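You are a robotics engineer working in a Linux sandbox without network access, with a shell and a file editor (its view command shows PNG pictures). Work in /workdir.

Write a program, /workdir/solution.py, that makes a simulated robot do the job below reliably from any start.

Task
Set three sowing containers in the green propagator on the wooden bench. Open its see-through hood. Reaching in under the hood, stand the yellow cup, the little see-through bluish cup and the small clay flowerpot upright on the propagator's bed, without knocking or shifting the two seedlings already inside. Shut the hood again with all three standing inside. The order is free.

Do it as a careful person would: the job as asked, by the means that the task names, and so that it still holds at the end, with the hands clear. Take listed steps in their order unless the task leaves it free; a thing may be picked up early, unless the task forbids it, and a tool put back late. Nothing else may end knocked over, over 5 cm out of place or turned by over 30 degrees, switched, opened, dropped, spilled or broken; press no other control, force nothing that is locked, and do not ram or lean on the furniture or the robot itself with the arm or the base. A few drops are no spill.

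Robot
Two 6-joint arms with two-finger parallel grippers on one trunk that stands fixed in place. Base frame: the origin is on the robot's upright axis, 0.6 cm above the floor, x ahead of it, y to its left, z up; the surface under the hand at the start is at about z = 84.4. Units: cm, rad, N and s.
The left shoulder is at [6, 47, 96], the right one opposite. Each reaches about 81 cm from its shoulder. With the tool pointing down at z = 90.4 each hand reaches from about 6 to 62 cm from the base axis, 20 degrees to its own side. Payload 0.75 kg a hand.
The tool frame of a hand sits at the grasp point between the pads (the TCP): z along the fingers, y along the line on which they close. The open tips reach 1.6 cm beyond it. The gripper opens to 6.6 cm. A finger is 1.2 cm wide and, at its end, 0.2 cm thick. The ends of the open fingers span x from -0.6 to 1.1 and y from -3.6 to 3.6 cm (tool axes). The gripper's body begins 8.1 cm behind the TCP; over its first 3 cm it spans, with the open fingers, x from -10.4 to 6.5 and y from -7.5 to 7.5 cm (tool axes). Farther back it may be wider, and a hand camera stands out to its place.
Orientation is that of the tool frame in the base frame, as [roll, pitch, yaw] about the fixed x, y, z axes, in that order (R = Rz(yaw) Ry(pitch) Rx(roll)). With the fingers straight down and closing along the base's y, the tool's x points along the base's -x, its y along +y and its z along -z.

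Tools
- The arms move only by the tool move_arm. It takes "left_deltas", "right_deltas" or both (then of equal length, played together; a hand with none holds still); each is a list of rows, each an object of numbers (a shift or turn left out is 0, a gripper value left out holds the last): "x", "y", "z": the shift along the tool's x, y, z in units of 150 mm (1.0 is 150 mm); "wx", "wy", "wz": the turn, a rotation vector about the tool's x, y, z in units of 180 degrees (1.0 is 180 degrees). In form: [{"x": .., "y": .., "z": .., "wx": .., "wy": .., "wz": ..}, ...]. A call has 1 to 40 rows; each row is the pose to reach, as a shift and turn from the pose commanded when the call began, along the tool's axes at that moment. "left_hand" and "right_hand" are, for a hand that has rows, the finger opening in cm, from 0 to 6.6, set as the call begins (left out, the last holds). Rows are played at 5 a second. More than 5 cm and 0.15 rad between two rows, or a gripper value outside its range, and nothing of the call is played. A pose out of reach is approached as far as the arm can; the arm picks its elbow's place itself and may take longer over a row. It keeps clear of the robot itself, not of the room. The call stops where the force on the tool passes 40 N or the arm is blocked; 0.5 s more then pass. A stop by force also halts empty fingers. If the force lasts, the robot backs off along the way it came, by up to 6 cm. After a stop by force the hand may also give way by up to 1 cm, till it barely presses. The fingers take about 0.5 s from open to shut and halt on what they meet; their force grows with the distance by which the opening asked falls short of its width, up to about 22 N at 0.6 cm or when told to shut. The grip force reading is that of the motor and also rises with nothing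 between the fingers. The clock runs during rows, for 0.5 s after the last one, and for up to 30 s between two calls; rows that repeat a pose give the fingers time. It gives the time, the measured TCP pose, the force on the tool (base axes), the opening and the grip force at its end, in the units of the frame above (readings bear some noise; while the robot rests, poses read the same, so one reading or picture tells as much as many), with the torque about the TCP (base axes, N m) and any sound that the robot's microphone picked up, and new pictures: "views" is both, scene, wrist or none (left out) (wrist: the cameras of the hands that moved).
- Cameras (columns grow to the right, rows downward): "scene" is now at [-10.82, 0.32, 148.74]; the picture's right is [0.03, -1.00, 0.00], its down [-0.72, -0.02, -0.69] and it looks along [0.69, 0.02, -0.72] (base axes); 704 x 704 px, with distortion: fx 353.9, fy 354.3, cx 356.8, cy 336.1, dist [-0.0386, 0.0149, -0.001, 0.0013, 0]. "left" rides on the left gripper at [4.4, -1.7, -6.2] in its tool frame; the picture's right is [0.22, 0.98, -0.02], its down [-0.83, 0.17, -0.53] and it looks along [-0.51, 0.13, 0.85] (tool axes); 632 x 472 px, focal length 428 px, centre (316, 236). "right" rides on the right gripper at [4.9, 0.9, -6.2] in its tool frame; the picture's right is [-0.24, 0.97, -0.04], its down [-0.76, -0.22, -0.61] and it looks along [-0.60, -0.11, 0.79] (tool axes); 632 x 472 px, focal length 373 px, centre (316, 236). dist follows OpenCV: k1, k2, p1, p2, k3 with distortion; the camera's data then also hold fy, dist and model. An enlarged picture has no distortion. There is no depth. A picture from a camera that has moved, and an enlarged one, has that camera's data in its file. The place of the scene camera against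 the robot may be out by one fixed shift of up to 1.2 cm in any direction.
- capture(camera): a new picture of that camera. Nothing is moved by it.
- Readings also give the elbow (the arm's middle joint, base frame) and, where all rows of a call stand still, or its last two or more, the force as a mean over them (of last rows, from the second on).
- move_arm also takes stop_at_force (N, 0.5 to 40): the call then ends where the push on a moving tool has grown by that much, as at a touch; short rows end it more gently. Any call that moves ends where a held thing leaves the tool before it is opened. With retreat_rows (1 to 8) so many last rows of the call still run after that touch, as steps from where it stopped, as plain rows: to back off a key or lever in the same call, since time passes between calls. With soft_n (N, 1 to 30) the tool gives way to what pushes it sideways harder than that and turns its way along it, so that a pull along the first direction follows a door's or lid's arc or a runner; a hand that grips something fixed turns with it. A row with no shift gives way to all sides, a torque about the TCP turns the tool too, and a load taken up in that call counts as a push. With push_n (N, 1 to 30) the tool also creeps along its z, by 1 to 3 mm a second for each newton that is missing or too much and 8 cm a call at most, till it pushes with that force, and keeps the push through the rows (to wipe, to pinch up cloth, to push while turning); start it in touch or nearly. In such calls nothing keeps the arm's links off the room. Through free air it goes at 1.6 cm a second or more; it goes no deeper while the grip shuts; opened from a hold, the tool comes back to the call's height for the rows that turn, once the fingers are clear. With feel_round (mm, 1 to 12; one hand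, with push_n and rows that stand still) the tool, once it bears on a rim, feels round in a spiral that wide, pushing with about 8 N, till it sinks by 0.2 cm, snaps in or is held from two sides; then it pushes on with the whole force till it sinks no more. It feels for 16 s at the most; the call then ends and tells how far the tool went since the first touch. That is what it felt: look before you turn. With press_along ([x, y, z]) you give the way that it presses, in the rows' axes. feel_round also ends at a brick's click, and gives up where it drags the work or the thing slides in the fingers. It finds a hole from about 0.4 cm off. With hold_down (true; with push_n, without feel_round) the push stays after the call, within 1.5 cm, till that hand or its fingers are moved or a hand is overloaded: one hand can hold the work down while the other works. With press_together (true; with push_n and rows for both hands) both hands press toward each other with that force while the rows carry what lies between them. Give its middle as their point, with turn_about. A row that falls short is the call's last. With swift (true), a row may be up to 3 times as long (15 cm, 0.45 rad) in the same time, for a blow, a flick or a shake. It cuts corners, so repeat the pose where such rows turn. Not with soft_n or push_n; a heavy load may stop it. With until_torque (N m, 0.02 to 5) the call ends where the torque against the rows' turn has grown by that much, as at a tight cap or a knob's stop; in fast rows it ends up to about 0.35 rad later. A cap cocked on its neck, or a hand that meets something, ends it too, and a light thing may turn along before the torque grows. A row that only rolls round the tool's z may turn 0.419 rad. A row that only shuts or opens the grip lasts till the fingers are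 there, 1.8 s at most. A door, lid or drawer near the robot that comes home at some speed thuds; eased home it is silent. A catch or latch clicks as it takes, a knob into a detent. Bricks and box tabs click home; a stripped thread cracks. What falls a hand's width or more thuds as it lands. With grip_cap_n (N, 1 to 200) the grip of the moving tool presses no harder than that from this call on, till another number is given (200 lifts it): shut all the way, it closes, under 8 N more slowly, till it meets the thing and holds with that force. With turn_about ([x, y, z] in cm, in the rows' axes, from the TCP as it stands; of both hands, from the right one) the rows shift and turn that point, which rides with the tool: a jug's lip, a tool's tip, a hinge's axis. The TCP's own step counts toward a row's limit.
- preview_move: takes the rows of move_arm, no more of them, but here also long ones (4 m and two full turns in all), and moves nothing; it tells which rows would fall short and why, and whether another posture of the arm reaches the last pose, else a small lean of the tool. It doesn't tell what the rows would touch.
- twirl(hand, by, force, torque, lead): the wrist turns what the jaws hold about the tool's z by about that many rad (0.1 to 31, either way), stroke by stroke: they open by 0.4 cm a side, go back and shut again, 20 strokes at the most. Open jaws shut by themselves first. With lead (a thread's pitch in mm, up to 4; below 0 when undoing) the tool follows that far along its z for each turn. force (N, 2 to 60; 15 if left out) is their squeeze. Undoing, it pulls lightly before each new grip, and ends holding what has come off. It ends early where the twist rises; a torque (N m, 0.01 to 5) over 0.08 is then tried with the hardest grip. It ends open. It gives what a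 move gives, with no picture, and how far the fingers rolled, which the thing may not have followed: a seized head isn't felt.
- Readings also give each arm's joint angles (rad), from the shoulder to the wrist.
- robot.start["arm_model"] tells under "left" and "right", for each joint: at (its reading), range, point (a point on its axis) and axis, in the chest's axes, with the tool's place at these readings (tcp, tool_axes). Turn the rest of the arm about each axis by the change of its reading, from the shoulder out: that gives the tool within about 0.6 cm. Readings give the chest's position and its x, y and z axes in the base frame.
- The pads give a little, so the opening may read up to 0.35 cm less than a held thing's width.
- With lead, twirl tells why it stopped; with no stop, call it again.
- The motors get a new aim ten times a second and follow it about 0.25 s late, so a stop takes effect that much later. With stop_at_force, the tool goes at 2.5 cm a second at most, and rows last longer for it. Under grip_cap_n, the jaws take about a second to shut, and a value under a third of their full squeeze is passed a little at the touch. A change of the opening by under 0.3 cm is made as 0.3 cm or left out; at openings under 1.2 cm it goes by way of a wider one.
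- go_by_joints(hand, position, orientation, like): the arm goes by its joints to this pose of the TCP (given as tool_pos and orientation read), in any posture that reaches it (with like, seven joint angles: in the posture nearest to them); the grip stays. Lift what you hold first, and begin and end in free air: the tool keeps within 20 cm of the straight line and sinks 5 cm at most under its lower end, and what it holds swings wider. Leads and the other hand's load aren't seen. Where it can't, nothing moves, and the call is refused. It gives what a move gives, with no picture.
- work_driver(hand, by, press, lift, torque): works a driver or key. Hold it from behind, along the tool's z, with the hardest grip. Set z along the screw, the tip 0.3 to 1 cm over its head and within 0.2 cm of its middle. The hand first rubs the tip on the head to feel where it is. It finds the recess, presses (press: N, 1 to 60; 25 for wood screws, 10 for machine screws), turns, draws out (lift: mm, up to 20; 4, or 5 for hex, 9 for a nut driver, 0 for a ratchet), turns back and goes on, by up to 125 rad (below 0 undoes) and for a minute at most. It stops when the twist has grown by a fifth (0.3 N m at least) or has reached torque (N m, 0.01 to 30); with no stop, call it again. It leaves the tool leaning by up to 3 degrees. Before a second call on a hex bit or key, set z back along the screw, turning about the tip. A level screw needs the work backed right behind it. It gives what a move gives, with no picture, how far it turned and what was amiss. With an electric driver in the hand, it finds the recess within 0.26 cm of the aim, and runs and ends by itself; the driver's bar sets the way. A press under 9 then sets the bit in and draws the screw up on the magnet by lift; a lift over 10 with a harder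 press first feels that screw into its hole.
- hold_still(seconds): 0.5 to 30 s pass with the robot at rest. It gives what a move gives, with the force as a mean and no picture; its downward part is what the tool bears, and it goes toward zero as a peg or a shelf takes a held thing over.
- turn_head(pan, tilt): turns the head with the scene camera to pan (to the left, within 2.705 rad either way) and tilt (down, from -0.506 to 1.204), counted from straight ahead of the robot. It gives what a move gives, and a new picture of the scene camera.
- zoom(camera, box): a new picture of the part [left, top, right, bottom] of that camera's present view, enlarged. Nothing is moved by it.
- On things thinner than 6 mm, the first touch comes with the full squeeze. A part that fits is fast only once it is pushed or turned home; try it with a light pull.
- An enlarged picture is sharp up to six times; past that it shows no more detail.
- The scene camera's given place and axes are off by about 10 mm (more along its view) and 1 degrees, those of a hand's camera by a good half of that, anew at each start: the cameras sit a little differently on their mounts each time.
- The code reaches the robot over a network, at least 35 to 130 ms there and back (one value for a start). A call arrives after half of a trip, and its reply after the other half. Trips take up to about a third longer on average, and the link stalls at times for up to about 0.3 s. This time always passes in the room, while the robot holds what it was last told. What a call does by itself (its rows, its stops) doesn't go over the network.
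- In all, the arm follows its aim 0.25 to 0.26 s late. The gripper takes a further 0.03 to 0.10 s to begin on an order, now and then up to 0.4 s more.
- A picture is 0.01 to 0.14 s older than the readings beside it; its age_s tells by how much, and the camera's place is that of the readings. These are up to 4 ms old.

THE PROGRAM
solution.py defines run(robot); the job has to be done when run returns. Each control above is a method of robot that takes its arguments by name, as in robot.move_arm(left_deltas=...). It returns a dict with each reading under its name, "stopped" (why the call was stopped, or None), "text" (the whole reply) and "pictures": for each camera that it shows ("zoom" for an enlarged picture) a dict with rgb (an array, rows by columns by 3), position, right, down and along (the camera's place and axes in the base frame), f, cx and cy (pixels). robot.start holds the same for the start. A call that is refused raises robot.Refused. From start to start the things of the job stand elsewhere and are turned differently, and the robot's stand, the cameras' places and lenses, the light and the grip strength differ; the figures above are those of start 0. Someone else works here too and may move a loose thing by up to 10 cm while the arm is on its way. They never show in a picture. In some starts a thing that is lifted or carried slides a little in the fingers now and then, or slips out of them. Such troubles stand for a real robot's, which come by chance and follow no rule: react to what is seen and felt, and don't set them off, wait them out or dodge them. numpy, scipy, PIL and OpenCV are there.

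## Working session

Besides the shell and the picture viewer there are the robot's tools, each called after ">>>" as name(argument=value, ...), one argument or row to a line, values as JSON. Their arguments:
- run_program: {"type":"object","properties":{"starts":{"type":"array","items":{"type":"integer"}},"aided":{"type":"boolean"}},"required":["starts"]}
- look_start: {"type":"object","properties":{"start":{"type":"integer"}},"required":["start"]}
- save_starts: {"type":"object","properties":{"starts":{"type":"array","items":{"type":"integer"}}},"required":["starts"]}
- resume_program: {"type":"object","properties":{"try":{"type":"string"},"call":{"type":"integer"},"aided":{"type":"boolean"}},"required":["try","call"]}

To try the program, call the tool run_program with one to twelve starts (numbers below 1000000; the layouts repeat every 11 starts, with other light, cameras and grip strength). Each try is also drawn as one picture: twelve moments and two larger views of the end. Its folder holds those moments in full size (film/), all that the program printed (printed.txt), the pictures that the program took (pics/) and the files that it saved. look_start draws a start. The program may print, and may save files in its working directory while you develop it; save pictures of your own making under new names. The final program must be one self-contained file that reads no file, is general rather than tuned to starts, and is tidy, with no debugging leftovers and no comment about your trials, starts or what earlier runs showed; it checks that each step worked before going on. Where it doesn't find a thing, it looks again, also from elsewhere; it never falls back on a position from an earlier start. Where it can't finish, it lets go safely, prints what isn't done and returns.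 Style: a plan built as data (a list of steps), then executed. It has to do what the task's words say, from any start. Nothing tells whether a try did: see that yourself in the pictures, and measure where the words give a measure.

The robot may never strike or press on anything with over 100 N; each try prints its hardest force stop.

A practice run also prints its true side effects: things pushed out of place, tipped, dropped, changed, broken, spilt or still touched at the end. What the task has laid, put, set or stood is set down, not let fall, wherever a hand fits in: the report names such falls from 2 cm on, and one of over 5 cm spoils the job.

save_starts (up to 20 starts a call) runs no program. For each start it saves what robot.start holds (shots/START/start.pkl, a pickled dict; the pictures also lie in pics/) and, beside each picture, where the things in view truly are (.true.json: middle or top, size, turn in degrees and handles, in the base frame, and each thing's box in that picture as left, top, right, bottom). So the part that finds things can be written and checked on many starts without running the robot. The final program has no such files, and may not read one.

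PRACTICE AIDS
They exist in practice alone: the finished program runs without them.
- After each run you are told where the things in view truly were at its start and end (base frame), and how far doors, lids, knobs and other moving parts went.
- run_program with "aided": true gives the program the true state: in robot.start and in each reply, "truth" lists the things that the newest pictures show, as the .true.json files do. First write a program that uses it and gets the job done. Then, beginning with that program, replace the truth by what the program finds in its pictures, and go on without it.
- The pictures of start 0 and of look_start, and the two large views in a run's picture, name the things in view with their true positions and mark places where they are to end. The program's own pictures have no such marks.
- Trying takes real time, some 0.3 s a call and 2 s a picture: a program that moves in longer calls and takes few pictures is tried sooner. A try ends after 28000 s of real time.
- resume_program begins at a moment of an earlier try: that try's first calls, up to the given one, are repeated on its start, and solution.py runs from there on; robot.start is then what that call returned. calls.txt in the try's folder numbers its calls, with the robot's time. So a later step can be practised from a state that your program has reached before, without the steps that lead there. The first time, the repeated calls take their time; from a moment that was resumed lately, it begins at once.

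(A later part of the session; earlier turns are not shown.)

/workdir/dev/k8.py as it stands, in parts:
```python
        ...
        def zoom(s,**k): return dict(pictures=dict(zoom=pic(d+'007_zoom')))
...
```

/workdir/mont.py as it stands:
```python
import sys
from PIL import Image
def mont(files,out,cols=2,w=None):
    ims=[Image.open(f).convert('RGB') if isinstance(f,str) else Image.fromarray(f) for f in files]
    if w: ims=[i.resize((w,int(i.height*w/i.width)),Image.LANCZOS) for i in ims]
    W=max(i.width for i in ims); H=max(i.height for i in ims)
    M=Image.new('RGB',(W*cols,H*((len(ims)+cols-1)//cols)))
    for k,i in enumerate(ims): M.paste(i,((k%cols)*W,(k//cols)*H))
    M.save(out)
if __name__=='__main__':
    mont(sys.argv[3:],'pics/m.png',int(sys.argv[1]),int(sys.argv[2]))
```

>>> run_program(
  starts=[223,224,225,226,227,228],
)

```text
start 223: the program ran to its end; ended at 536 s after 214 calls; force stops 0; side effects: none; picture: runs/039_start223/film.png
truly, at the start (base frame, cm): propagator hood middle [53.7, 53.4, 101.4], turned to 9.4 degrees (shut 0.0, open 48.0); dosing cup middle [48.7, 29.8, 87.3], turned 108.0 degrees; propagator bed top [52.2, 53.6, 89.4], turned -96.0 degrees; yellow drinking cup middle [64.5, 17.4, 89.3], turned -166.0 degrees; small clay flowerpot middle [71.0, 28.8, 87.6], turned 165.0 degrees; basil seedling middle [52.0, 64.5, 92.5], turned 71.0 degrees; mint seedling middle [53.7, 53.2, 92.5], turned -11.0 degrees; bean seed tub middle [36.2, -57.4, 89.4], turned -96.0 degrees; sprayer thumb button middle [60.3, -36.8, 108.1], slid to -0.0 (shut 0.0, open 0.5); sprayer vent button middle [56.3, -27.4, 106.1], slid to -0.0 (shut 0.0, open 0.5); sprayer plunger middle [61.3, -27.9, 111.5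], slid to -0.0 (shut 0.0, open 10.0); propagator switch middle [39.0, 69.1, 86.7], turned to -0.0 degrees (shut 0.0, open 40.0); limewash pot middle [28.2, -75.6, 87.4], turned -96.0 degrees; pressure sprayer middle [60.5, -28.8, 96.1], turned -96.0 degrees; flour scoop middle [55.7, -63.5, 86.4], turned -96.0 degrees
truly, at the end (base frame, cm): propagator hood middle [52.0, 53.6, 99.4], turned to -0.0 degrees (shut 0.0, open 48.0); dosing cup middle [46.2, 58.8, 92.3], turned 52.0 degrees; propagator bed top [52.2, 53.6, 89.4], turned -96.0 degrees; yellow drinking cup middle [49.0, 46.8, 94.3], turned -161.0 degrees; small clay flowerpot middle [45.1, 39.8, 92.6], turned -135.0 degrees; basil seedling middle [52.0, 64.5, 92.5], turned 71.0 degrees; mint seedling middle [53.7, 53.2, 92.5], turned -11.0 degrees
truly, parts that move: propagator hood turns from 0 (shut) to 48 (open) degrees: 9.4 at the start, -0 to 48 on the way, -0 at the end; sprayer thumb button slides from 0 (shut) to 5 (open) mm: -0 at the start, -0 to -0 on the way, -0 at the end; sprayer vent button slides from 0 (shut) to 5 (open) mm: -0 at the start, -0 to -0 on the way, -0 at the end; sprayer plunger slides from 0 (shut) to 100 (open) mm: -0 at the start, -0 to -0 on the way, -0 at the end; propagator switch turns from 0 (shut) to 40 (open) degrees: -0 at the start, -0 to -0 on the way, -0 at the end; label drawer slides from 0 (shut) to 288 (open) mm: 0 at the start, 0 to 0 on the way, 0 at the end; seed drawer slides from 0 (shut) to 288 (open) mm: 0 at the start, 0 to 0 on the way, 0 at the end; polisher brush wheel turns from 0 (shut) to 360 (open) degrees: 0 at the start, 0 to 0 on the way, 0 at the end
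All three stand under the shut hood.

start 224: the program ran to its end; ended at 511 s after 181 calls; force stops 0; side effects: none; picture: runs/039_start224/film.png
truly, at the start (base frame, cm): propagator hood middle [46.0, 68.8, 102.1], turned to 6.2 degrees (shut 0.0, open 48.0); dosing cup middle [44.9, 43.5, 88.8], turned 147.0 degrees; yellow drinking cup middle [52.3, 28.9, 90.9], turned -36.0 degrees; small clay flowerpot middle [74.3, 41.1, 89.1], turned 2.0 degrees; basil seedling middle [50.4, 79.0, 93.8], turned 12.0 degrees; mint seedling middle [38.1, 70.6, 93.8], turned -41.0 degrees; bean seed tub middle [36.9, -43.0, 90.7], turned -92.0 degrees; limewash pot middle [30.2, -61.7, 88.7], turned -92.0 degrees; sprayer thumb button middle [58.9, -20.8, 109.4], slid to -0.0 (shut 0.0, open 0.5); flour scoop middle [56.7, -47.7, 87.8], turned -92.0 degrees; limewash brush middle [51.6, -64.5, 86.4], turned -2.0 degrees; sprayer vent button middle [54.2, -11.6, 107.4], slid to -0.0 (shut 0.0, open 0.5)
truly, at the end (base frame, cm): propagator hood middle [44.9, 68.8, 100.7], turned to -0.0 degrees (shut 0.0, open 48.0); dosing cup middle [38.7, 61.0, 93.8], turned 69.0 degrees; yellow drinking cup middle [39.7, 53.0, 95.9], turned -28.0 degrees; small clay flowerpot middle [40.3, 83.8, 94.1], turned -31.0 degrees; basil seedling middle [50.4, 79.0, 93.8], turned 12.0 degrees; mint seedling middle [38.1, 70.6, 93.8], turned -41.0 degrees; propagator switch middle [30.9, 83.4, 88.0], turned to -0.0 degrees (shut 0.0, open 40.0)
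truly, parts that move: propagator hood turns from 0 (shut) to 48 (open) degrees: 6.2 at the start, -0 to 48 on the way, -0 at the end; sprayer thumb button slides from 0 (shut) to 5 (open) mm: -0 at the start, -0 to -0 on the way, -0 at the end; sprayer vent button slides from 0 (shut) to 5 (open) mm: -0 at the start, -0 to -0 on the way, -0 at the end; propagator switch turns from 0 (shut) to 40 (open) degrees: -0 at the start, -0 to -0 on the way, -0 at the end; label drawer slides from 0 (shut) to 288 (open) mm: 0 at the start, 0 to 0 on the way, 0 at the end; pot drawer slides from 0 (shut) to 288 (open) mm: 0 at the start, 0 to 0 on the way, 0 at the end; sprayer plunger slides from 0 (shut) to 100 (open) mm: -0 at the start, -0 to -0 on the way, -0 at the end; seed drawer slides from 0 (shut) to 288 (open) mm: 0 at the start, 0 to 0 on the way, 0 at the end
Couldn't carry it to the bed: the yellow cup has slid to the fingertips.
All three stand under the shut hood.

start 225: the program ran to its end; ended at 526 s after 205 calls; force stops 0; side effects: none; picture: runs/039_start225/film.png
truly, at the start (base frame, cm): propagator hood middle [41.3, 15.7, 102.1], turned to 9.3 degrees (shut 0.0, open 48.0); dosing cup middle [30.1, -29.9, 88.3], turned -79.0 degrees; propagator bed top [39.8, 15.7, 90.1], turned -90.0 degrees; yellow drinking cup middle [45.4, -38.8, 90.4], turned -115.0 degrees; small clay flowerpot middle [39.9, -26.1, 88.5], turned -89.0 degrees; basil seedling middle [47.6, 31.8, 93.0], turned -45.0 degrees; mint seedling middle [46.0, 21.5, 93.0], turned -10.0 degrees; sprayer vent button middle [43.1, -64.3, 106.8], slid to -0.0 (shut 0.0, open 0.5); sprayer plunger middle [48.2, -64.3, 112.2], slid to -0.0 (shut 0.0,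 open 10.0); pressure sprayer middle [47.4, -65.3, 96.8], turned -90.0 degrees; propagator switch middle [25.0, 29.7, 87.4], turned to -0.0 degrees (shut 0.0, open 40.0)
truly, at the end (base frame, cm): propagator hood middle [39.6, 15.7, 100.1], turned to -0.0 degrees (shut 0.0, open 48.0); dosing cup middle [33.3, 11.5, 93.3], turned 4.0 degrees; propagator bed top [39.8, 15.7, 90.1], turned -90.0 degrees; yellow drinking cup middle [36.1, 1.2, 95.4], turned -46.0 degrees; small clay flowerpot middle [35.7, 27.4, 93.5], turned 6.0 degrees; basil seedling middle [47.6, 31.8, 93.0], turned -45.0 degrees; mint seedling middle [46.0, 21.5, 93.0], turned -10.0 degrees; bean seed tub middle [36.0, -96.3, 90.1], turned -90.0 degrees
truly, parts that move: propagator hood turns from 0 (shut) to 48 (open) degrees: 9.3 at the start, -0 to 48 on the way, -0 at the end; sprayer vent button slides from 0 (shut) to 5 (open) mm: -0 at the start, -0 to -0 on the way, -0 at the end; sprayer plunger slides from 0 (shut) to 100 (open) mm: -0 at the start, -0 to -0 on the way, -0 at the end; propagator switch turns from 0 (shut) to 40 (open) degrees: -0 at the start, -0 to -0 on the way, -0 at the end; seed drawer slides from 0 (shut) to 288 (open) mm: 0 at the start, 0 to 0 on the way, 0 at the end; label drawer slides from 0 (shut) to 288 (open) mm: 0 at the start, 0 to 0 on the way, 0 at the end; sprayer thumb button slides from 0 (shut) to 5 (open) mm: -0 at the start, -0 to -0 on the way, -0 at the end; polisher brush wheel turns from 0 (shut) to 360 (open) degrees: 0 at the start, 0 to 0 on the way, 0 at the end
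All three stand under the shut hood.

start 226: the program ran to its end; ended at 669 s after 247 calls; force stops 0; side effects: none; picture: runs/039_start226/film.png
truly, at the start (base frame, cm): propagator hood middle [56.7, 35.2, 101.5], turned to 5.8 degrees (shut 0.0, open 48.0); dosing cup middle [38.3, 6.0, 88.1], turned 40.0 degrees; propagator bed top [55.9, 35.3, 90.2], turned -95.0 degrees; yellow drinking cup middle [35.5, -20.5, 90.0], turned 129.0 degrees; small clay flowerpot middle [63.1, -14.6, 88.5], turned 84.0 degrees; basil seedling middle [52.4, 43.2, 93.6], turned 148.0 degrees; mint seedling middle [61.7, 30.4, 93.6], turned -148.0 degrees; sprayer vent button middle [43.9, -49.8, 106.9], slid to -0.0 (shut 0.0, open 0.5); sprayer plunger middle [49.0, -50.2, 112.3], slid to -0.0 (shut 0.0, open 10.0); sprayer thumb button middle [48.1, -59.2, 109.0], slid to -0.0 (shut 0.0, open 0.5); pressure sprayer middle [48.1, -51.2, 97.0], turned -95.0 degrees; propagator switch middle [42.5, 50.6, 87.6], turned to -0.0 degrees (shut 0.0, open 40.0); bean seed tub middle [41.5, -75.9, 90.3], turned -95.0 degrees
truly, at the end (base frame, cm): propagator hood middle [55.7, 35.3, 100.3], turned to 0.2 degrees (shut 0.0, open 48.0); dosing cup middle [51.0, 51.5, 93.1], turned 99.0 degrees; propagator bed top [55.9, 35.3, 90.2], turned -95.0 degrees; yellow drinking cup middle [49.9, 21.2, 95.0], turned -141.0 degrees; small clay flowerpot middle [50.8, 32.1, 93.5], turned 132.0 degrees; basil seedling middle [52.4, 43.2, 93.6], turned 148.0 degrees; mint seedling middle [61.7, 30.4, 93.6], turned -148.0 degrees
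truly, parts that move: propagator hood turns from 0 (shut) to 48 (open) degrees: 5.8 at the start, 0.2 to 48 on the way, 0.2 at the end; sprayer vent button slides from 0 (shut) to 5 (open) mm: -0 at the start, -0 to -0 on the way, -0 at the end; sprayer plunger slides from 0 (shut) to 100 (open) mm: -0 at the start, -0 to -0 on the way, -0 at the end; sprayer thumb button slides from 0 (shut) to 5 (open) mm: -0 at the start, -0 to -0 on the way, -0 at the end; propagator switch turns from 0 (shut) to 40 (open) degrees: -0 at the start, -0 to -0 on the way, -0 at the end; label drawer slides from 0 (shut) to 288 (open) mm: 0 at the start, 0 to 0 on the way, 0 at the end; pot drawer slides from 0 (shut) to 288 (open) mm: 0 at the start, 0 to 0 on the way, 0 at the end; seed drawer slides from 0 (shut) to 288 (open) mm: 0 at the start, 0 to 0 on the way, 0 at the end
Couldn't pick up the clay flowerpot: the clay flowerpot isn't where it seemed to be.
All three stand under the shut hood.

start 227: the program ran to its end; ended at 622 s after 254 calls; force stops 0; side effects: none; picture: runs/039_start227/film.png
truly, at the start (base frame, cm): propagator hood middle [50.7, 10.4, 100.9], turned to -0.0 degrees (shut 0.0, open 48.0); dosing cup middle [34.7, -15.5, 88.9], turned 46.0 degrees; propagator bed top [50.9, 10.4, 90.9], turned -96.0 degrees; yellow drinking cup middle [30.0, -47.2, 90.8], turned 122.0 degrees; small clay flowerpot middle [52.1, -23.0, 89.4], turned 68.0 degrees; basil seedling middle [53.5, 21.3, 94.0], turned -174.0 degrees; mint seedling middle [52.0, 7.3, 94.0], turned 4.0 degrees; sprayer vent button middle [37.2, -77.8, 107.6], slid to -0.0 (shut 0.0, open 0.5); sprayer plunger middle [42.2, -78.3, 113.0], slid to -0.0 (shut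 0.0, open 10.0); propagator switch middle [37.7, 25.9, 88.3], turned to -0.0 degrees (shut 0.0, open 40.0); pressure sprayer middle [41.4, -79.2, 97.7], turned -96.0 degrees
truly, at the end (base frame, cm): propagator hood middle [50.7, 10.4, 100.9], turned to -0.0 degrees (shut 0.0, open 48.0); dosing cup middle [46.4, 25.4, 93.9], turned 80.0 degrees; propagator bed top [50.9, 10.4, 90.9], turned -96.0 degrees; yellow drinking cup middle [45.8, -2.2, 95.8], turned -155.0 degrees; small clay flowerpot middle [45.8, 14.1, 94.4], turned 149.0 degrees; basil seedling middle [53.5, 21.3, 94.0], turned -174.0 degrees; mint seedling middle [52.0, 7.3, 94.0], turned 4.0 degrees
truly, parts that move: propagator hood turns from 0 (shut) to 48 (open) degrees: -0 at the start, -0 to 48 on the way, -0 at the end; sprayer vent button slides from 0 (shut) to 5 (open) mm: -0 at the start, -0 to -0 on the way, -0 at the end; sprayer plunger slides from 0 (shut) to 100 (open) mm: -0 at the start, -0 to -0 on the way, -0 at the end; propagator switch turns from 0 (shut) to 40 (open) degrees: -0 at the start, -0 to -0 on the way, -0 at the end; sprayer thumb button slides from 0 (shut) to 5 (open) mm: -0 at the start, -0 to -0 on the way, -0 at the end; seed drawer slides from 0 (shut) to 288 (open) mm: 0 at the start, 0 to 0 on the way, 0 at the end; label drawer slides from 0 (shut) to 288 (open) mm: 0 at the start, 0 to 0 on the way, 0 at the end; polisher brush wheel turns from 0 (shut) to 360 (open) degrees: 0 at the start, 0 to 0 on the way, 0 at the end
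Couldn't pick up the clay flowerpot: the clay flowerpot isn't where it seemed to be.
All three stand under the shut hood.

start 228: the program ran to its end; ended at 519 s after 200 calls; force stops 0; side effects: none; picture: runs/039_start228/film.png
truly, at the start (base frame, cm): propagator hood middle [52.2, 21.2, 101.1], turned to 9.4 degrees (shut 0.0, open 48.0); dosing cup middle [43.0, -7.2, 87.1], turned -173.0 degrees; propagator bed top [50.8, 21.3, 89.0], turned -93.0 degrees; yellow drinking cup middle [35.0, -19.3, 89.1], turned 151.0 degrees; small clay flowerpot middle [55.3, -15.7, 87.3], turned -31.0 degrees; basil seedling middle [44.7, 28.4, 92.3], turned -143.0 degrees; mint seedling middle [58.0, 16.4, 92.3], turned -35.0 degrees; sprayer vent button middle [42.4, -54.4, 105.7], slid to -0.0 (shut 0.0, open 0.5); sprayer plunger middle [47.5, -54.7, 111.1], slid to -0.0 (shut 0.0, open 10.0); pressure sprayer middle [46.7, -55.6, 95.8], turned -93.0 degrees; propagator switch middle [36.8, 36.1, 86.4], turned to -0.0 degrees (shut 0.0, open 40.0)
truly, at the end (base frame, cm): propagator hood middle [50.6, 21.3, 99.1], turned to 0.1 degrees (shut 0.0, open 48.0); dosing cup middle [45.4, 36.9, 92.1], turned -117.0 degrees; yellow drinking cup middle [46.7, 17.7, 94.1], turned -139.0 degrees; small clay flowerpot middle [44.3, 7.2, 92.3], turned 15.0 degrees; basil seedling middle [44.7, 28.4, 92.3], turned -143.0 degrees; mint seedling middle [58.0, 16.4, 92.3], turned -35.0 degrees
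truly, parts that move: propagator hood turns from 0 (shut) to 48 (open) degrees: 9.4 at the start, 0.1 to 48 on the way, 0.1 at the end; sprayer vent button slides from 0 (shut) to 5 (open) mm: -0 at the start, -0 to -0 on the way, -0 at the end; sprayer plunger slides from 0 (shut) to 100 (open) mm: -0 at the start, -0 to -0 on the way, -0 at the end; propagator switch turns from 0 (shut) to 40 (open) degrees: -0 at the start, -0 to -0 on the way, -0 at the end; seed drawer slides from 0 (shut) to 288 (open) mm: 0 at the start, 0 to 0 on the way, 0 at the end; label drawer slides from 0 (shut) to 288 (open) mm: 0 at the start, 0 to 0 on the way, 0 at the end; sprayer thumb button slides from 0 (shut) to 5 (open) mm: -0 at the start, -0 to -0 on the way, -0 at the end; polisher brush wheel turns from 0 (shut) to 360 (open) degrees: 0 at the start, 0 to 0 on the way, 0 at the end
Couldn't carry it to the bed: the clay flowerpot has slid to the fingertips.
All three stand under the shut hood.
```

```bash
cd /workdir; cmp solution.py dev/old/solution_039.py
```

```text
(no output)
```

>>> run_program(
  starts=[229,230,231,232,233],
)

```text
start 229: the program ran to its end; ended at 527 s after 207 calls; force stops 0; side effects: none; picture: runs/040_start229/film.png
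truly, at the start (base frame, cm): propagator hood middle [51.7, 51.2, 102.3], turned to 6.8 degrees (shut 0.0, open 48.0); dosing cup middle [56.1, 25.4, 88.6], turned -24.0 degrees; propagator bed top [50.7, 51.1, 90.8], turned -86.0 degrees; yellow drinking cup middle [60.8, -6.9, 90.4], turned 19.0 degrees; small clay flowerpot middle [67.1, 16.7, 89.0], turned -45.0 degrees; basil seedling middle [44.5, 66.4, 94.0], turned 78.0 degrees; mint seedling middle [57.7, 61.8, 94.0], turned -26.0 degrees; propagator switch middle [35.1, 64.2, 88.1], turned to -0.0 degrees (shut 0.0, open 40.0); sprayer vent button middle [61.3, -28.4, 107.5], slid to -0.0 (shut 0.0, open 0.5); bean seed tub middle [53.9, -60.9, 90.8], turned -86.0 degrees; sprayer thumb button middle [66.9, -37.0, 109.5], slid to -0.0 (shut 0.0, open 0.5); sprayer plunger middle [66.3, -28.0, 112.9], slid to -0.0 (shut 0.0, open 10.0)
truly, at the end (base frame, cm): propagator hood middle [50.5, 51.1, 100.8], turned to -0.0 degrees (shut 0.0, open 48.0); dosing cup middle [45.6, 45.9, 93.6], turned -76.0 degrees; propagator bed top [50.7, 51.1, 90.8], turned -86.0 degrees; yellow drinking cup middle [46.5, 36.5, 95.4], turned 83.0 degrees; small clay flowerpot middle [46.3, 55.6, 94.0], turned -21.0 degrees; basil seedling middle [44.5, 66.4, 94.0], turned 78.0 degrees; mint seedling middle [57.7, 61.8, 94.0], turned -26.0 degrees
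truly, parts that move: propagator hood turns from 0 (shut) to 48 (open) degrees: 6.8 at the start, -0 to 48 on the way, -0 at the end; propagator switch turns from 0 (shut) to 40 (open) degrees: -0 at the start, -0 to -0 on the way, -0 at the end; sprayer vent button slides from 0 (shut) to 5 (open) mm: -0 at the start, -0 to -0 on the way, -0 at the end; sprayer thumb button slides from 0 (shut) to 5 (open) mm: -0 at the start, -0 to -0 on the way, -0 at the end; sprayer plunger slides from 0 (shut) to 100 (open) mm: -0 at the start, -0 to -0 on the way, -0 at the end; seed drawer slides from 0 (shut) to 288 (open) mm: 0 at the start, 0 to 0 on the way, 0 at the end; label drawer slides from 0 (shut) to 288 (open) mm: 0 at the start, 0 to 0 on the way, 0 at the end; pot drawer slides from 0 (shut) to 288 (open) mm: 0 at the start, 0 to 0 on the way, 0 at the end
All three stand under the shut hood.

start 230: the program ran to its end; ended at 429 s after 170 calls; force stops 0; side effects: none; picture: runs/040_start230/film.png
truly, at the start (base frame, cm): propagator hood middle [49.1, 65.1, 101.8], turned to 8.2 degrees (shut 0.0, open 48.0); dosing cup middle [37.1, 25.5, 88.0], turned 109.0 degrees; yellow drinking cup middle [57.4, 22.0, 90.0], turned 3.0 degrees; small clay flowerpot middle [66.6, 40.8, 88.3], turned -51.0 degrees; basil seedling middle [41.5, 80.0, 92.9], turned 142.0 degrees; mint seedling middle [44.1, 63.2, 92.9], turned 87.0 degrees; bean seed tub middle [51.0, -47.0, 90.0], turned -86.0 degrees; limewash pot middle [46.2, -66.3, 88.0], turned -86.0 degrees; propagator switch middle [32.2, 78.1, 87.3], turned to -0.0 degrees (shut 0.0, open 40.0); sprayer thumb button middle [65.8, -23.0, 108.7], slid to -0.0 (shut 0.0, open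 0.5)
truly, at the end (base frame, cm): propagator hood middle [47.7, 65.0, 100.0], turned to -0.0 degrees (shut 0.0, open 48.0); dosing cup middle [52.2, 54.2, 93.0], turned 169.0 degrees; yellow drinking cup middle [44.5, 70.8, 95.0], turned -27.0 degrees; small clay flowerpot middle [43.1, 50.4, 93.3], turned -66.0 degrees; basil seedling middle [41.5, 80.0, 92.9], turned 142.0 degrees; mint seedling middle [44.1, 63.2, 92.9], turned 87.0 degrees; propagator switch middle [32.2, 78.1, 87.3], turned to -0.0 degrees (shut 0.0, open 40.0)
truly, parts that move: propagator hood turns from 0 (shut) to 48 (open) degrees: 8.2 at the start, -0 to 47.7 on the way, -0 at the end; propagator switch turns from 0 (shut) to 40 (open) degrees: -0 at the start, -0 to -0 on the way, -0 at the end; sprayer thumb button slides from 0 (shut) to 5 (open) mm: -0 at the start, -0 to -0 on the way, -0 at the end; label drawer slides from 0 (shut) to 288 (open) mm: 0 at the start, 0 to 0 on the way, 0 at the end; sprayer vent button slides from 0 (shut) to 5 (open) mm: -0 at the start, -0 to -0 on the way, -0 at the end; sprayer plunger slides from 0 (shut) to 100 (open) mm: -0 at the start, -0 to -0 on the way, -0 at the end; polisher brush wheel turns from 0 (shut) to 360 (open) degrees: 0 at the start, 0 to 0 on the way, 0 at the end; seed drawer slides from 0 (shut) to 288 (open) mm: 0 at the start, 0 to 0 on the way, 0 at the end
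All three stand under the shut hood.

start 231: the program ran to its end; ended at 642 s after 253 calls; force stops 0; side effects: none; picture: runs/040_start231/film.png
truly, at the start (base frame, cm): propagator hood middle [45.0, 14.3, 101.5], turned to 9.4 degrees (shut 0.0, open 48.0); dosing cup middle [32.2, -32.4, 87.7], turned 127.0 degrees; yellow drinking cup middle [42.2, -37.6, 89.9], turned -86.0 degrees; small clay flowerpot middle [47.0, -16.7, 87.9], turned -138.0 degrees; basil seedling middle [50.2, 29.9, 92.4], turned -53.0 degrees; mint seedling middle [36.1, 12.1, 92.4], turned 83.0 degrees; sprayer plunger middle [46.1, -70.1, 111.5], slid to -0.0 (shut 0.0, open 10.0); propagator switch middle [28.6, 28.0, 86.8], turned to -0.0 degrees (shut 0.0, open 40.0); pressure sprayer middle [45.4, -71.1, 96.2], turned -89.0 degrees
truly, at the end (base frame, cm): propagator hood middle [43.4, 14.3, 99.5], turned to -0.0 degrees (shut 0.0, open 48.0); dosing cup middle [38.1, 28.5, 92.7], turned -105.0 degrees; yellow drinking cup middle [41.1, 20.2, 94.9], turned 13.0 degrees; small clay flowerpot middle [38.4, 0.1, 92.9], turned -151.0 degrees; basil seedling middle [50.2, 29.9, 92.4], turned -53.0 degrees; mint seedling middle [36.1, 12.1, 92.4], turned 83.0 degrees
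truly, parts that move: propagator hood turns from 0 (shut) to 48 (open) degrees: 9.4 at the start, -0 to 47.7 on the way, -0 at the end; sprayer plunger slides from 0 (shut) to 100 (open) mm: -0 at the start, -0 to -0 on the way, -0 at the end; propagator switch turns from 0 (shut) to 40 (open) degrees: -0 at the start, -0 to -0 on the way, -0 at the end; seed drawer slides from 0 (shut) to 288 (open) mm: 0 at the start, 0 to 0 on the way, 0 at the end; sprayer vent button slides from 0 (shut) to 5 (open) mm: -0 at the start, -0 to -0 on the way, -0 at the end; label drawer slides from 0 (shut) to 288 (open) mm: 0 at the start, 0 to 0 on the way, 0 at the end; polisher brush wheel turns from 0 (shut) to 360 (open) degrees: 0 at the start, 0 to 0 on the way, 0 at the end; sprayer thumb button slides from 0 (shut) to 5 (open) mm: -0 at the start, -0 to -0 on the way, -0 at the end
Couldn't pick up the bluish cup: the bluish cup isn't where it seemed to be.
All three stand under the shut hood.

start 232: the program ran to its end; ended at 490 s after 192 calls; force stops 1, the hardest at 60 N; side effects: none; picture: runs/040_start232/film.png
truly, at the start (base frame, cm): propagator hood middle [36.7, 74.3, 99.8], turned to -0.0 degrees (shut 0.0, open 48.0); dosing cup middle [39.0, 48.2, 87.9], turned 149.0 degrees; yellow drinking cup middle [61.7, 34.7, 89.9], turned 15.0 degrees; small clay flowerpot middle [72.4, 53.2, 88.1], turned 165.0 degrees; basil seedling middle [31.5, 89.8, 93.1], turned 83.0 degrees; mint seedling middle [33.4, 78.3, 93.1], turned -16.0 degrees; limewash pot middle [42.9, -56.9, 87.8], turned -83.0 degrees; bean seed tub middle [46.5, -37.3, 89.8], turned -83.0 degrees; label drawer middle [36.3, 44.8, 71.2], slid to 0.0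 (shut 0.0, open 28.8)
truly, at the end (base frame, cm): propagator hood middle [36.7, 74.3, 99.8], turned to -0.0 degrees (shut 0.0, open 48.0); dosing cup middle [39.0, 66.6, 92.9], turned 141.0 degrees; yellow drinking cup middle [33.9, 59.6, 94.9], turned -10.0 degrees; small clay flowerpot middle [31.9, 69.1, 93.1], turned 103.0 degrees; basil seedling middle [31.5, 89.8, 93.1], turned 83.0 degrees; mint seedling middle [33.4, 78.3, 93.1], turned -16.0 degrees
truly, parts that move: propagator hood turns from 0 (shut) to 48 (open) degrees: -0 at the start, -0 to 47.7 on the way, -0 at the end; label drawer slides from 0 (shut) to 288 (open) mm: 0 at the start, 0 to 0 on the way, 0 at the end; propagator switch turns from 0 (shut) to 40 (open) degrees: -0 at the start, -0 to -0 on the way, -0 at the end; sprayer vent button slides from 0 (shut) to 5 (open) mm: -0 at the start, -0 to -0 on the way, -0 at the end; sprayer plunger slides from 0 (shut) to 100 (open) mm: -0 at the start, -0 to -0 on the way, -0 at the end; sprayer thumb button slides from 0 (shut) to 5 (open) mm: -0 at the start, -0 to -0 on the way, -0 at the end; seed drawer slides from 0 (shut) to 288 (open) mm: 0 at the start, 0 to 0 on the way, 0 at the end; polisher brush wheel turns from 0 (shut) to 360 (open) degrees: 0 at the start, 0 to 0 on the way, 0 at the end
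Couldn't pick up the yellow cup: the yellow cup isn't where it seemed to be.
All three stand under the shut hood.

start 233: the program ran to its end; ended at 519 s after 201 calls; force stops 0; side effects: none; picture: runs/040_start233/film.png
truly, at the start (base frame, cm): propagator hood middle [40.8, 11.2, 100.2], turned to -0.0 degrees (shut 0.0, open 48.0); dosing cup middle [27.2, -13.6, 88.3], turned 140.0 degrees; yellow drinking cup middle [41.7, -37.4, 90.4], turned -98.0 degrees; small clay flowerpot middle [41.2, -24.0, 88.6], turned -26.0 degrees; basil seedling middle [46.6, 13.3, 93.4], turned -19.0 degrees; mint seedling middle [33.9, 13.7, 93.4], turned -106.0 degrees; pressure sprayer middle [39.6, -74.2, 96.9], turned -91.0 degrees; propagator switch middle [26.4, 25.5, 87.5], turned to -0.0 degrees (shut 0.0, open 40.0)
truly, at the end (base frame, cm): propagator hood middle [40.8, 11.2, 100.2], turned to 0.0 degrees (shut 0.0, open 48.0); dosing cup middle [35.2, 5.5, 93.3], turned 146.0 degrees; propagator bed top [40.9, 11.2, 90.2], turned -91.0 degrees; yellow drinking cup middle [37.3, 24.4, 95.4], turned 3.0 degrees; small clay flowerpot middle [36.5, -3.0, 93.6], turned -14.0 degrees; basil seedling middle [46.6, 13.3, 93.4], turned -19.0 degrees; mint seedling middle [33.9, 13.7, 93.4], turned -106.0 degrees; sprayer plunger middle [40.4, -73.2, 112.3], slid to -0.0 (shut 0.0, open 10.0)
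truly, parts that move: propagator hood turns from 0 (shut) to 48 (open) degrees: -0 at the start, -0 to 47.9 on the way, 0 at the end; propagator switch turns from 0 (shut) to 40 (open) degrees: -0 at the start, -0 to -0 on the way, -0 at the end; sprayer vent button slides from 0 (shut) to 5 (open) mm: -0 at the start, -0 to -0 on the way, -0 at the end; sprayer thumb button slides from 0 (shut) to 5 (open) mm: -0 at the start, -0 to -0 on the way, -0 at the end; sprayer plunger slides from 0 (shut) to 100 (open) mm: -0 at the start, -0 to -0 on the way, -0 at the end; seed drawer slides from 0 (shut) to 288 (open) mm: 0 at the start, 0 to 0 on the way, 0 at the end; label drawer slides from 0 (shut) to 288 (open) mm: 0 at the start, 0 to 0 on the way, 0 at the end; polisher brush wheel turns from 0 (shut) to 360 (open) degrees: 0 at the start, 0 to 0 on the way, 0 at the end
All three stand under the shut hood.
```

```bash
cd /workdir; python - <<'E'
import json,glob
d='runs/040_start232/'
calls=[l.split() for l in open(d+'calls.txt')]
pics=[f for f in sorted(glob.glob(d+'pics/*.json')) if ('left' in f or 'right' in f) and '000_' not in f]
k=0;t0=0;s=''
for c in calls:
    t=float(c[1])
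    if c[3]=='capture':
        p=json.load(open(pics[k])); 
        if int(c[0])>54: s+='\n  C%s %s %s\n'%(c[0],pics[k].split('/')[-1][:5],p['position'])
        k+=1
    elif int(c[0])>54: s+='%s%s:%.1f '%(c[3][0],c[0],t-t0)
    t0=t
print(s)
E
sed -n 1,94p src/d_arm.py; grep -n "STRETCHED_ELBOW" src/*.py
```

```text
m55:1.2 m56:2.0 m57:1.8 m58:6.2 m59:3.0 m60:2.6 m61:2.1 m62:3.1 t63:1.2 z64:0.2 t65:2.4 z66:0.1 z67:0.5 z68:0.6 m69:6.0 m70:5.0 t71:1.2 z72:0.1 z73:0.5 m74:1.6 
  C75 093_l [33.16, 43.49, 100.72]
m76:1.5 m77:1.8 m78:1.2 m79:1.2 m80:1.2 m81:1.2 m82:0.8 m83:2.0 m84:1.4 
  C85 104_l [33.77, 46.65, 100.05]
m86:4.7 
  C87 106_l [32.79, 52.69, 106.57]
m88:4.9 
  C89 108_l [33.08, 65.04, 105.34]
m90:2.4 m91:1.3 m92:1.2 m93:1.8 m94:2.6 m95:1.8 m96:2.4 
  C97 117_l [31.15, 62.77, 105.92]
t98:1.5 z99:0.1 z100:0.5 z101:0.2 m102:8.8 m103:7.5 t104:1.2 z105:0.1 z106:0.5 m107:1.5 
  C108 129_l [65.46, 44.32, 94.34]
m109:1.6 m110:1.8 m111:1.2 m112:2.2 m113:1.4 
  C114 135_l [66.99, 45.48, 93.11]
m115:6.2 
  C116 138_l [55.91, 42.85, 94.73]
m117:3.9 
  C118 140_l [40.37, 40.7, 96.95]
m119:4.6 
  C120 142_l [27.23, 45.15, 99.51]
m121:6.5 m122:5.3 
  C123 146_l [21.53, 58.17, 98.66]
m124:5.2 
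  C125 148_l [22.61, 69.63, 98.22]
m126:2.1 m127:1.4 m128:2.7 m129:2.0 m130:1.8 
  C131 154_l [20.12, 70.86, 99.04]
t132:1.5 z133:0.1 z134:0.6 z135:0.5 m136:5.8 m137:4.8 t138:1.2 z139:0.1 z140:0.4 m141:1.6 
  C142 165_l [51.33, 36.94, 98.75]
m143:8.8 t144:1.1 z145:0.1 t146:2.3 z147:0.4 z148:0.6 z149:0.6 t150:31.4 z151:0.1 z152:0.6 z153:0.6 m154:9.4 t155:1.1 z156:0.1 z157:0.2 m158:1.6 
  C159 182_l [51.65, 34.21, 98.59]
m160:1.4 m161:1.8 m162:2.1 m163:1.4 
  C164 187_l [53.48, 34.78, 97.4]
m165:4.5 
  C166 189_l [39.39, 41.99, 99.15]
m167:3.8 
  C168 191_l [25.05, 46.13, 103.25]
m169:3.9 
  C170 193_l [25.16, 56.77, 102.33]
m171:1.7 m172:1.4 m173:2.7 m174:1.7 m175:2.0 
  C176 200_l [22.32, 57.06, 103.57]
m177:6.5 t178:1.1 z179:0.1 z180:0.6 z181:0.4 m182:3.9 m183:1.2 m184:2.2 m185:2.2 m186:6.0 m187:3.2 m188:2.4 m189:2.2 m190:3.0 t191:1.2 z192:0.1 
# --------------------------------------------------------------------------------------
# An arm: where its hand truly is, what it would touch, and how it is moved
# --------------------------------------------------------------------------------------

WIDE_OPEN, EMPTY_WIDTH = 6.6, 0.12
STRAIGHT_WRIST, STRETCHED_ELBOW = 0.17, 0.9
ROW_KEYS, ROW_UNITS = ("x", "y", "z", "wx", "wy", "wz"), np.repeat([15.0, np.pi], 3)

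# How far off may be: the shoulder's frame, the joints' zeros and the hand camera's frame.
ERROR_SPREAD = np.array([1.8, 1.8, 1.5, 0.008, 0.008, 0.02]
                        + [0.004, 0.008, 0.008, 0.07, 0.04, 0.05]
                        + [0.3, 0.3, 0.5, 0.012, 0.012, 0.012])

# By how many degrees a joint stays off its command: at rest, and against its motion,
# each as a constant and as a part for each N m of load.
SAG = np.array([[0, 0.2, 0.04, 0, 0, 0], [0, 0.165, 0.08, 0.64, 0.27, 1.4]])
FRICTION = np.array([[0.15, 0.45, 0.3, 0.13, 0.18, 0.12], [0, 0.085, 0.02, 0, 0.08, 0]])


class Trouble(Exception):
    """A step didn't work out."""


class Setback(Trouble):
    """A container can't be found, or no way to fetch it."""

    def __init__(self, kind, what):
        super().__init__(f"the {kind.name} {what}")
        self.kind = kind


def lag(q, directions=0):
    """How far joints stay off their command after moving in these directions."""
    load = loads(q)
    return np.radians(SAG[0] + SAG[1] * load - directions * (FRICTION[0] + FRICTION[1] * abs(load)))


def paced(path, speed):
    """A path of joint readings cut into rows for a speed, with a soft start and end."""
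    steps = motion_of(inverse(links(path[:-1])[2]) @ links(path[1:])[2])
    swing = np.abs(np.diff(path, axis=0)).max(1) * np.where(path[1:, 2] < STRETCHED_ELBOW, 50, 25)
    rows = np.max([length(steps[:, :3]), 35 * length(steps[:, 3:]), swing], 0) / (0.2 * speed)
    rows = np.r_[0, np.cumsum(rows + 1e-6)]
    count = int(rows[-1]) + 2
    pace = np.minimum(np.minimum(np.arange(count), np.arange(count)[::-1]) / 2 + 0.4, 1)
    times = np.r_[0, np.cumsum(pace)] * rows[-1] / pace.sum()
    return np.stack([np.interp(times, rows, joint) for joint in path.T], -1)


class Arm:
    def __init__(self, robot, side):
        self.robot, self.side, self.reading = robot, side, robot.start
        self.signs = np.array([-SIDES[side], 1, 1, -SIDES[side], 1, -SIDES[side]])
        self.shoulder = shift(*np.add(robot.start["chest position"],
                                      robot.start["arm_model"][side]["point"][1]))
        self.command, self.lens = self.resting_command(), Lens(robot, side)
        self.bracket = (inverse(self.shoulder @ links(self.q)[2])
                        @ camera_frame(robot.start["pictures"][side]))
        self.stand = np.eye(4)  # the robot's base frame in the world
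        self.errors, self.doubt = np.zeros(18), np.diag(ERROR_SPREAD ** 2)
        self.sightings = []
        self.directions, self.trim = np.zeros(6, int), np.zeros((3, 6))
        self.opening = WIDE_OPEN
        self.load = None        # the pot that it holds, in the tool's frame
        self.pinched = None     # that pot's frame when it was pinched, on its own y axis
        self.cant = None        # the motion by which it then tips into line with the fingers
        self.engaged = False    # whether the fingers are round a pot's wall or the handle
        self.wood = None        # the bench's tone in its camera, once it is calibrated
        self.other = None

    @property
    def q(self):
        return np.delete(self.reading[f"{self.side}_joint angles"], 2) * self.signs

    @property
    def width(self):
        return self.reading[f"{self.side}_width"]

    @property
    def held(self):
        """The pot that it holds, in the world."""
        return self.load.at(self.tool() @ self.load.frame)

    @property
    def taken(self):
        """The held pot's frame if it hasn't slid; it tips only as far as the fingers have shut."""
        return frame_of(self.cant * np.interp(self.width, [0.3, 1.3], [1, 0])) @ self.pinched

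    def root(self, errors):
        return self.stand @ self.shoulder @ frame_of(errors[:6])

    def tool(self, q=None, errors=None):
        """The tool's true frame in the world at joint readings q."""
        q, errors = self.q if q is None else q, self.errors if errors is None else errors
src/d_arm.py:6:STRAIGHT_WRIST, STRETCHED_ELBOW = 0.17, 0.9
src/d_arm.py:41:    swing = np.abs(np.diff(path, axis=0)).max(1) * np.where(path[1:, 2] < STRETCHED_ELBOW, 50, 25)
src/d_arm.py:210:            if not (stop and "force" in stop and self.q[2] < STRETCHED_ELBOW):
src/j_choose.py:63:    stretch = 28 * np.maximum(STRETCHED_ELBOW - 0.05 - q[..., 2], 0)
```

View /workdir/runs/040_start232/film.png

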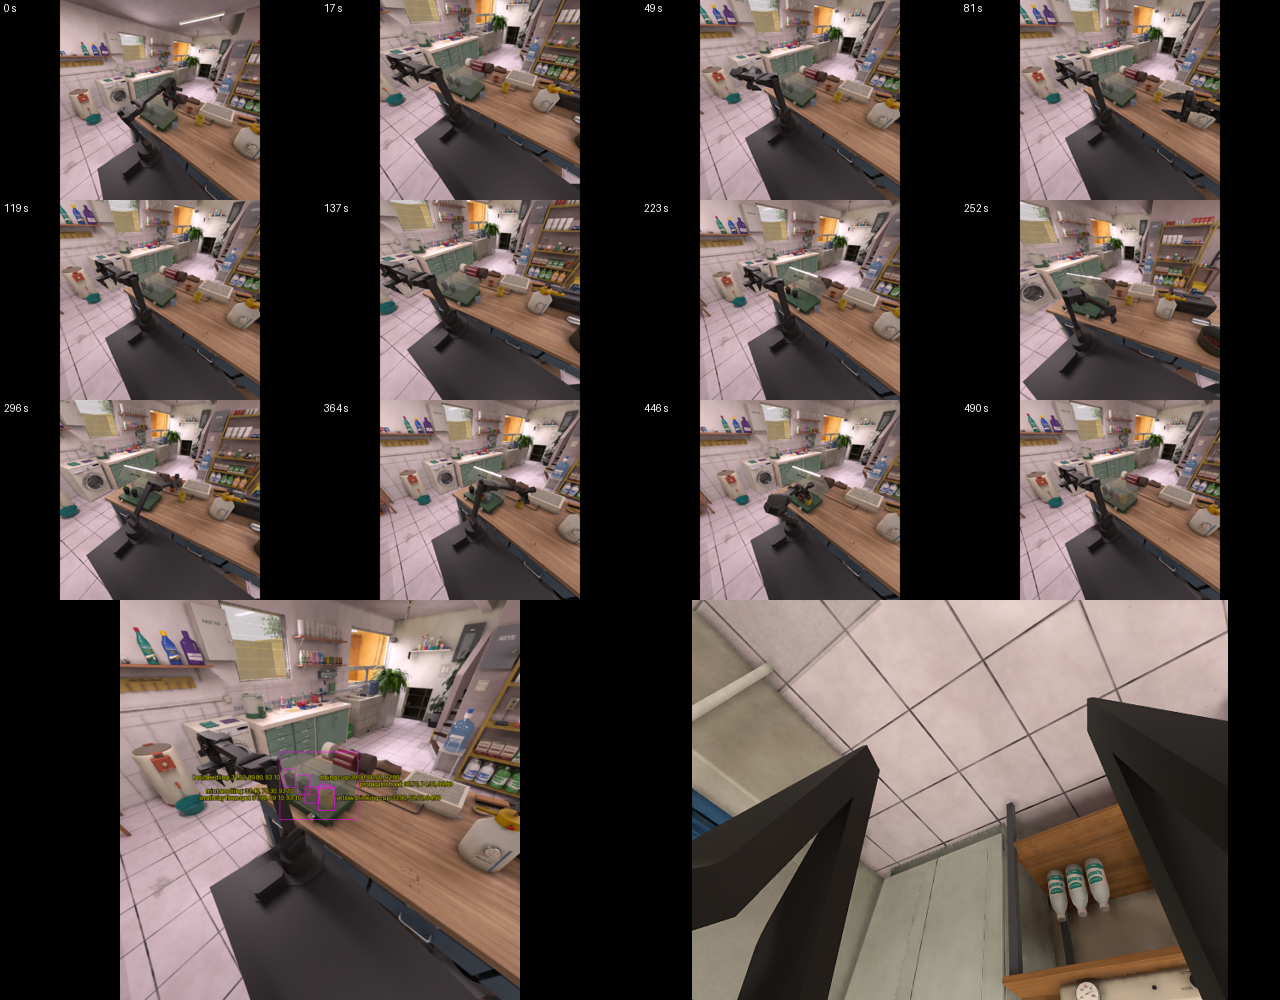

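```bash
cd /workdir && cat > solution.py <<'E'
def run(robot):
    print("\n".join(l for l in robot.start["text"].splitlines() if not l.startswith(("right", "chest", "head")))[:900])
    robot.zoom(camera="scene", box=[170, 270, 370, 470])
    robot.capture(camera="left")
    r = robot.hold_still(seconds=1)
    print(r["left_wrist_force"], r["left_moment"], r["left_tool_pos"])
E
```

```text
(no output)
```

>>> resume_program(
  try="040_start232",
  call=82,
)

```text
start 232: the program ran to its end; ended at 252 s after 3 calls; force stops 1, the hardest at 60 N; side effects: dosing cup is still touched; picture: runs/041_start232/film.png
truly, at the start (base frame, cm): propagator hood middle [36.7, 74.3, 99.8], turned to -0.0 degrees (shut 0.0, open 48.0); dosing cup middle [39.0, 48.2, 87.9], turned 149.0 degrees; yellow drinking cup middle [61.7, 34.7, 89.9], turned 15.0 degrees; small clay flowerpot middle [72.4, 53.2, 88.1], turned 165.0 degrees; basil seedling middle [31.5, 89.8, 93.1], turned 83.0 degrees; mint seedling middle [33.4, 78.3, 93.1], turned -16.0 degrees; limewash pot middle [42.9, -56.9, 87.8], turned -83.0 degrees; bean seed tub middle [46.5, -37.3, 89.8], turned -83.0 degrees; label drawer middle [36.3, 44.8, 71.2], slid to 0.0 (shut 0.0, open 28.8)
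truly, at the end (base frame, cm): propagator hood middle [47.5, 75.6, 106.5], turned to 47.7 degrees (shut 0.0, open 48.0); dosing cup middle [39.2, 48.3, 88.1], turned 144.0 degrees; propagator bed top [36.9, 74.3, 89.8], turned -83.0 degrees; yellow drinking cup middle [61.7, 34.7, 89.9], turned 15.0 degrees; small clay flowerpot middle [72.4, 53.2, 88.1], turned 165.0 degrees; mint seedling middle [33.4, 78.3, 93.1], turned -16.0 degrees; label drawer middle [36.3, 44.8, 71.2], slid to 0.0 (shut 0.0, open 28.8); propagator switch middle [20.5, 86.4, 87.2], turned to -0.0 degrees (shut 0.0, open 40.0); polisher brush wheel middle [74.2, 65.4, 98.3], turned to 0.0 degrees (shut 0.0, open 360.0); seed drawer middle [31.3, 85.7, 71.2], slid to 0.0 (shut 0.0, open 28.8)
truly, parts that move: propagator hood turns from 0 (shut) to 48 (open) degrees: -0 at the start, -0 to 47.7 on the way, 47.7 at the end; label drawer slides from 0 (shut) to 288 (open) mm: 0 at the start, 0 to 0 on the way, 0 at the end; propagator switch turns from 0 (shut) to 40 (open) degrees: -0 at the start, -0 to -0 on the way, -0 at the end; sprayer vent button slides from 0 (shut) to 5 (open) mm: -0 at the start, -0 to -0 on the way, -0 at the end; sprayer plunger slides from 0 (shut) to 100 (open) mm: -0 at the start, -0 to -0 on the way, -0 at the end; seed drawer slides from 0 (shut) to 288 (open) mm: 0 at the start, 0 to 0 on the way, 0 at the end; polisher brush wheel turns from 0 (shut) to 360 (open) degrees: 0 at the start, 0 to 0 on the way, 0 at the end; polisher buff wheel turns from 0 (shut) to 360 (open) degrees: -0 at the start, -0 to -0 on the way, -0 at the end
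time: 249.8
left_tool_pos: [36.99, 48.56, 91.61]
left_orientation: [2.927, -1.035, 1.33]
left_wrist_force: [-4.1, 2.1, 2.0]
left_mean force: [1.05, -4.58, 16.53]
left_moment: [-0.59, 0.11, -0.2]
left_width: 0.61
left_grasp_force: 33.0
left_joint angles: [0.541, 0.084, 0.0, 2.405, -1.197, 1.194, -0.586]
left_elbow: [13.21, 42.69, 125.39]
left joints allow a turn about the tool's z of: [2.443, -3.491]
stops so far: 1, the hardest at 60 N
stopped in row 1 (left hand): the force on the tool passed its limit at 60 N (the readings are from after the stop); the commanded pose is now the measured one
[-3.4, 1.2, 1.5] [-0.57, 0.05, -0.21] [37.0, 48.56, 91.62]
```

>>> resume_program(
  try="040_start232",
  call=81,
)

```text
start 232: the program ran to its end; ended at 251 s after 3 calls; force stops 0; side effects: dosing cup is still touched; picture: runs/042_start232/film.png
truly, at the start (base frame, cm): propagator hood middle [36.7, 74.3, 99.8], turned to -0.0 degrees (shut 0.0, open 48.0); dosing cup middle [39.0, 48.2, 87.9], turned 149.0 degrees; yellow drinking cup middle [61.7, 34.7, 89.9], turned 15.0 degrees; small clay flowerpot middle [72.4, 53.2, 88.1], turned 165.0 degrees; basil seedling middle [31.5, 89.8, 93.1], turned 83.0 degrees; mint seedling middle [33.4, 78.3, 93.1], turned -16.0 degrees; limewash pot middle [42.9, -56.9, 87.8], turned -83.0 degrees; bean seed tub middle [46.5, -37.3, 89.8], turned -83.0 degrees; label drawer middle [36.3, 44.8, 71.2], slid to 0.0 (shut 0.0, open 28.8)
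truly, at the end (base frame, cm): propagator hood middle [47.5, 75.6, 106.5], turned to 47.7 degrees (shut 0.0, open 48.0); dosing cup middle [39.4, 48.3, 87.9], turned 148.0 degrees; propagator bed top [36.9, 74.3, 89.8], turned -83.0 degrees; yellow drinking cup middle [61.7, 34.7, 89.9], turned 15.0 degrees; small clay flowerpot middle [72.4, 53.2, 88.1], turned 165.0 degrees; mint seedling middle [33.4, 78.3, 93.1], turned -16.0 degrees; label drawer middle [36.3, 44.8, 71.2], slid to 0.0 (shut 0.0, open 28.8); propagator switch middle [20.5, 86.4, 87.2], turned to -0.0 degrees (shut 0.0, open 40.0); polisher brush wheel middle [74.2, 65.4, 98.3], turned to 0.0 degrees (shut 0.0, open 360.0); seed drawer middle [31.3, 85.7, 71.2], slid to 0.0 (shut 0.0, open 28.8)
truly, parts that move: propagator hood turns from 0 (shut) to 48 (open) degrees: -0 at the start, -0 to 47.7 on the way, 47.7 at the end; label drawer slides from 0 (shut) to 288 (open) mm: 0 at the start, 0 to 0 on the way, 0 at the end; propagator switch turns from 0 (shut) to 40 (open) degrees: -0 at the start, -0 to -0 on the way, -0 at the end; sprayer vent button slides from 0 (shut) to 5 (open) mm: -0 at the start, -0 to -0 on the way, -0 at the end; sprayer plunger slides from 0 (shut) to 100 (open) mm: -0 at the start, -0 to -0 on the way, -0 at the end; seed drawer slides from 0 (shut) to 288 (open) mm: 0 at the start, 0 to 0 on the way, 0 at the end; polisher brush wheel turns from 0 (shut) to 360 (open) degrees: 0 at the start, 0 to 0 on the way, 0 at the end; polisher buff wheel turns from 0 (shut) to 360 (open) degrees: -0 at the start, -0 to -0 on the way, -0 at the end
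time: 249.0
left_tool_pos: [37.0, 48.64, 91.4]
left_orientation: [2.933, -1.037, 1.33]
left_wrist_force: [2.1, -3.1, 16.1]
left_moment: [-0.71, -0.26, -0.26]
left_width: 3.06
left_grasp_force: 0.9
left_joint angles: [0.539, 0.093, 0.0, 2.405, -1.201, 1.194, -0.578]
left_elbow: [13.51, 42.49, 125.3]
left joints allow a turn about the tool's z of: [2.443, -3.665]
[2.5, -3.4, 16.4] [-0.66, -0.29, -0.27] [36.99, 48.64, 91.39]
```

```bash
cd /workdir && ls runs/041_start232/pics runs/042_start232/pics | tail -20; python mont.py 2 560 $(ls runs/042_start232/pics/*zoom.png | tail -1) $(ls runs/041_start232/pics/*zoom.png | tail -1) $(ls runs/042_start232/pics/*left.png | tail -1) $(ls runs/041_start232/pics/*left.png | tail -1)
```

```text
runs/041_start232/pics:
107_zoom.json
107_zoom.png
109_left.json
109_left.png

runs/042_start232/pics:
106_zoom.json
106_zoom.png
107_left.json
107_left.png
```

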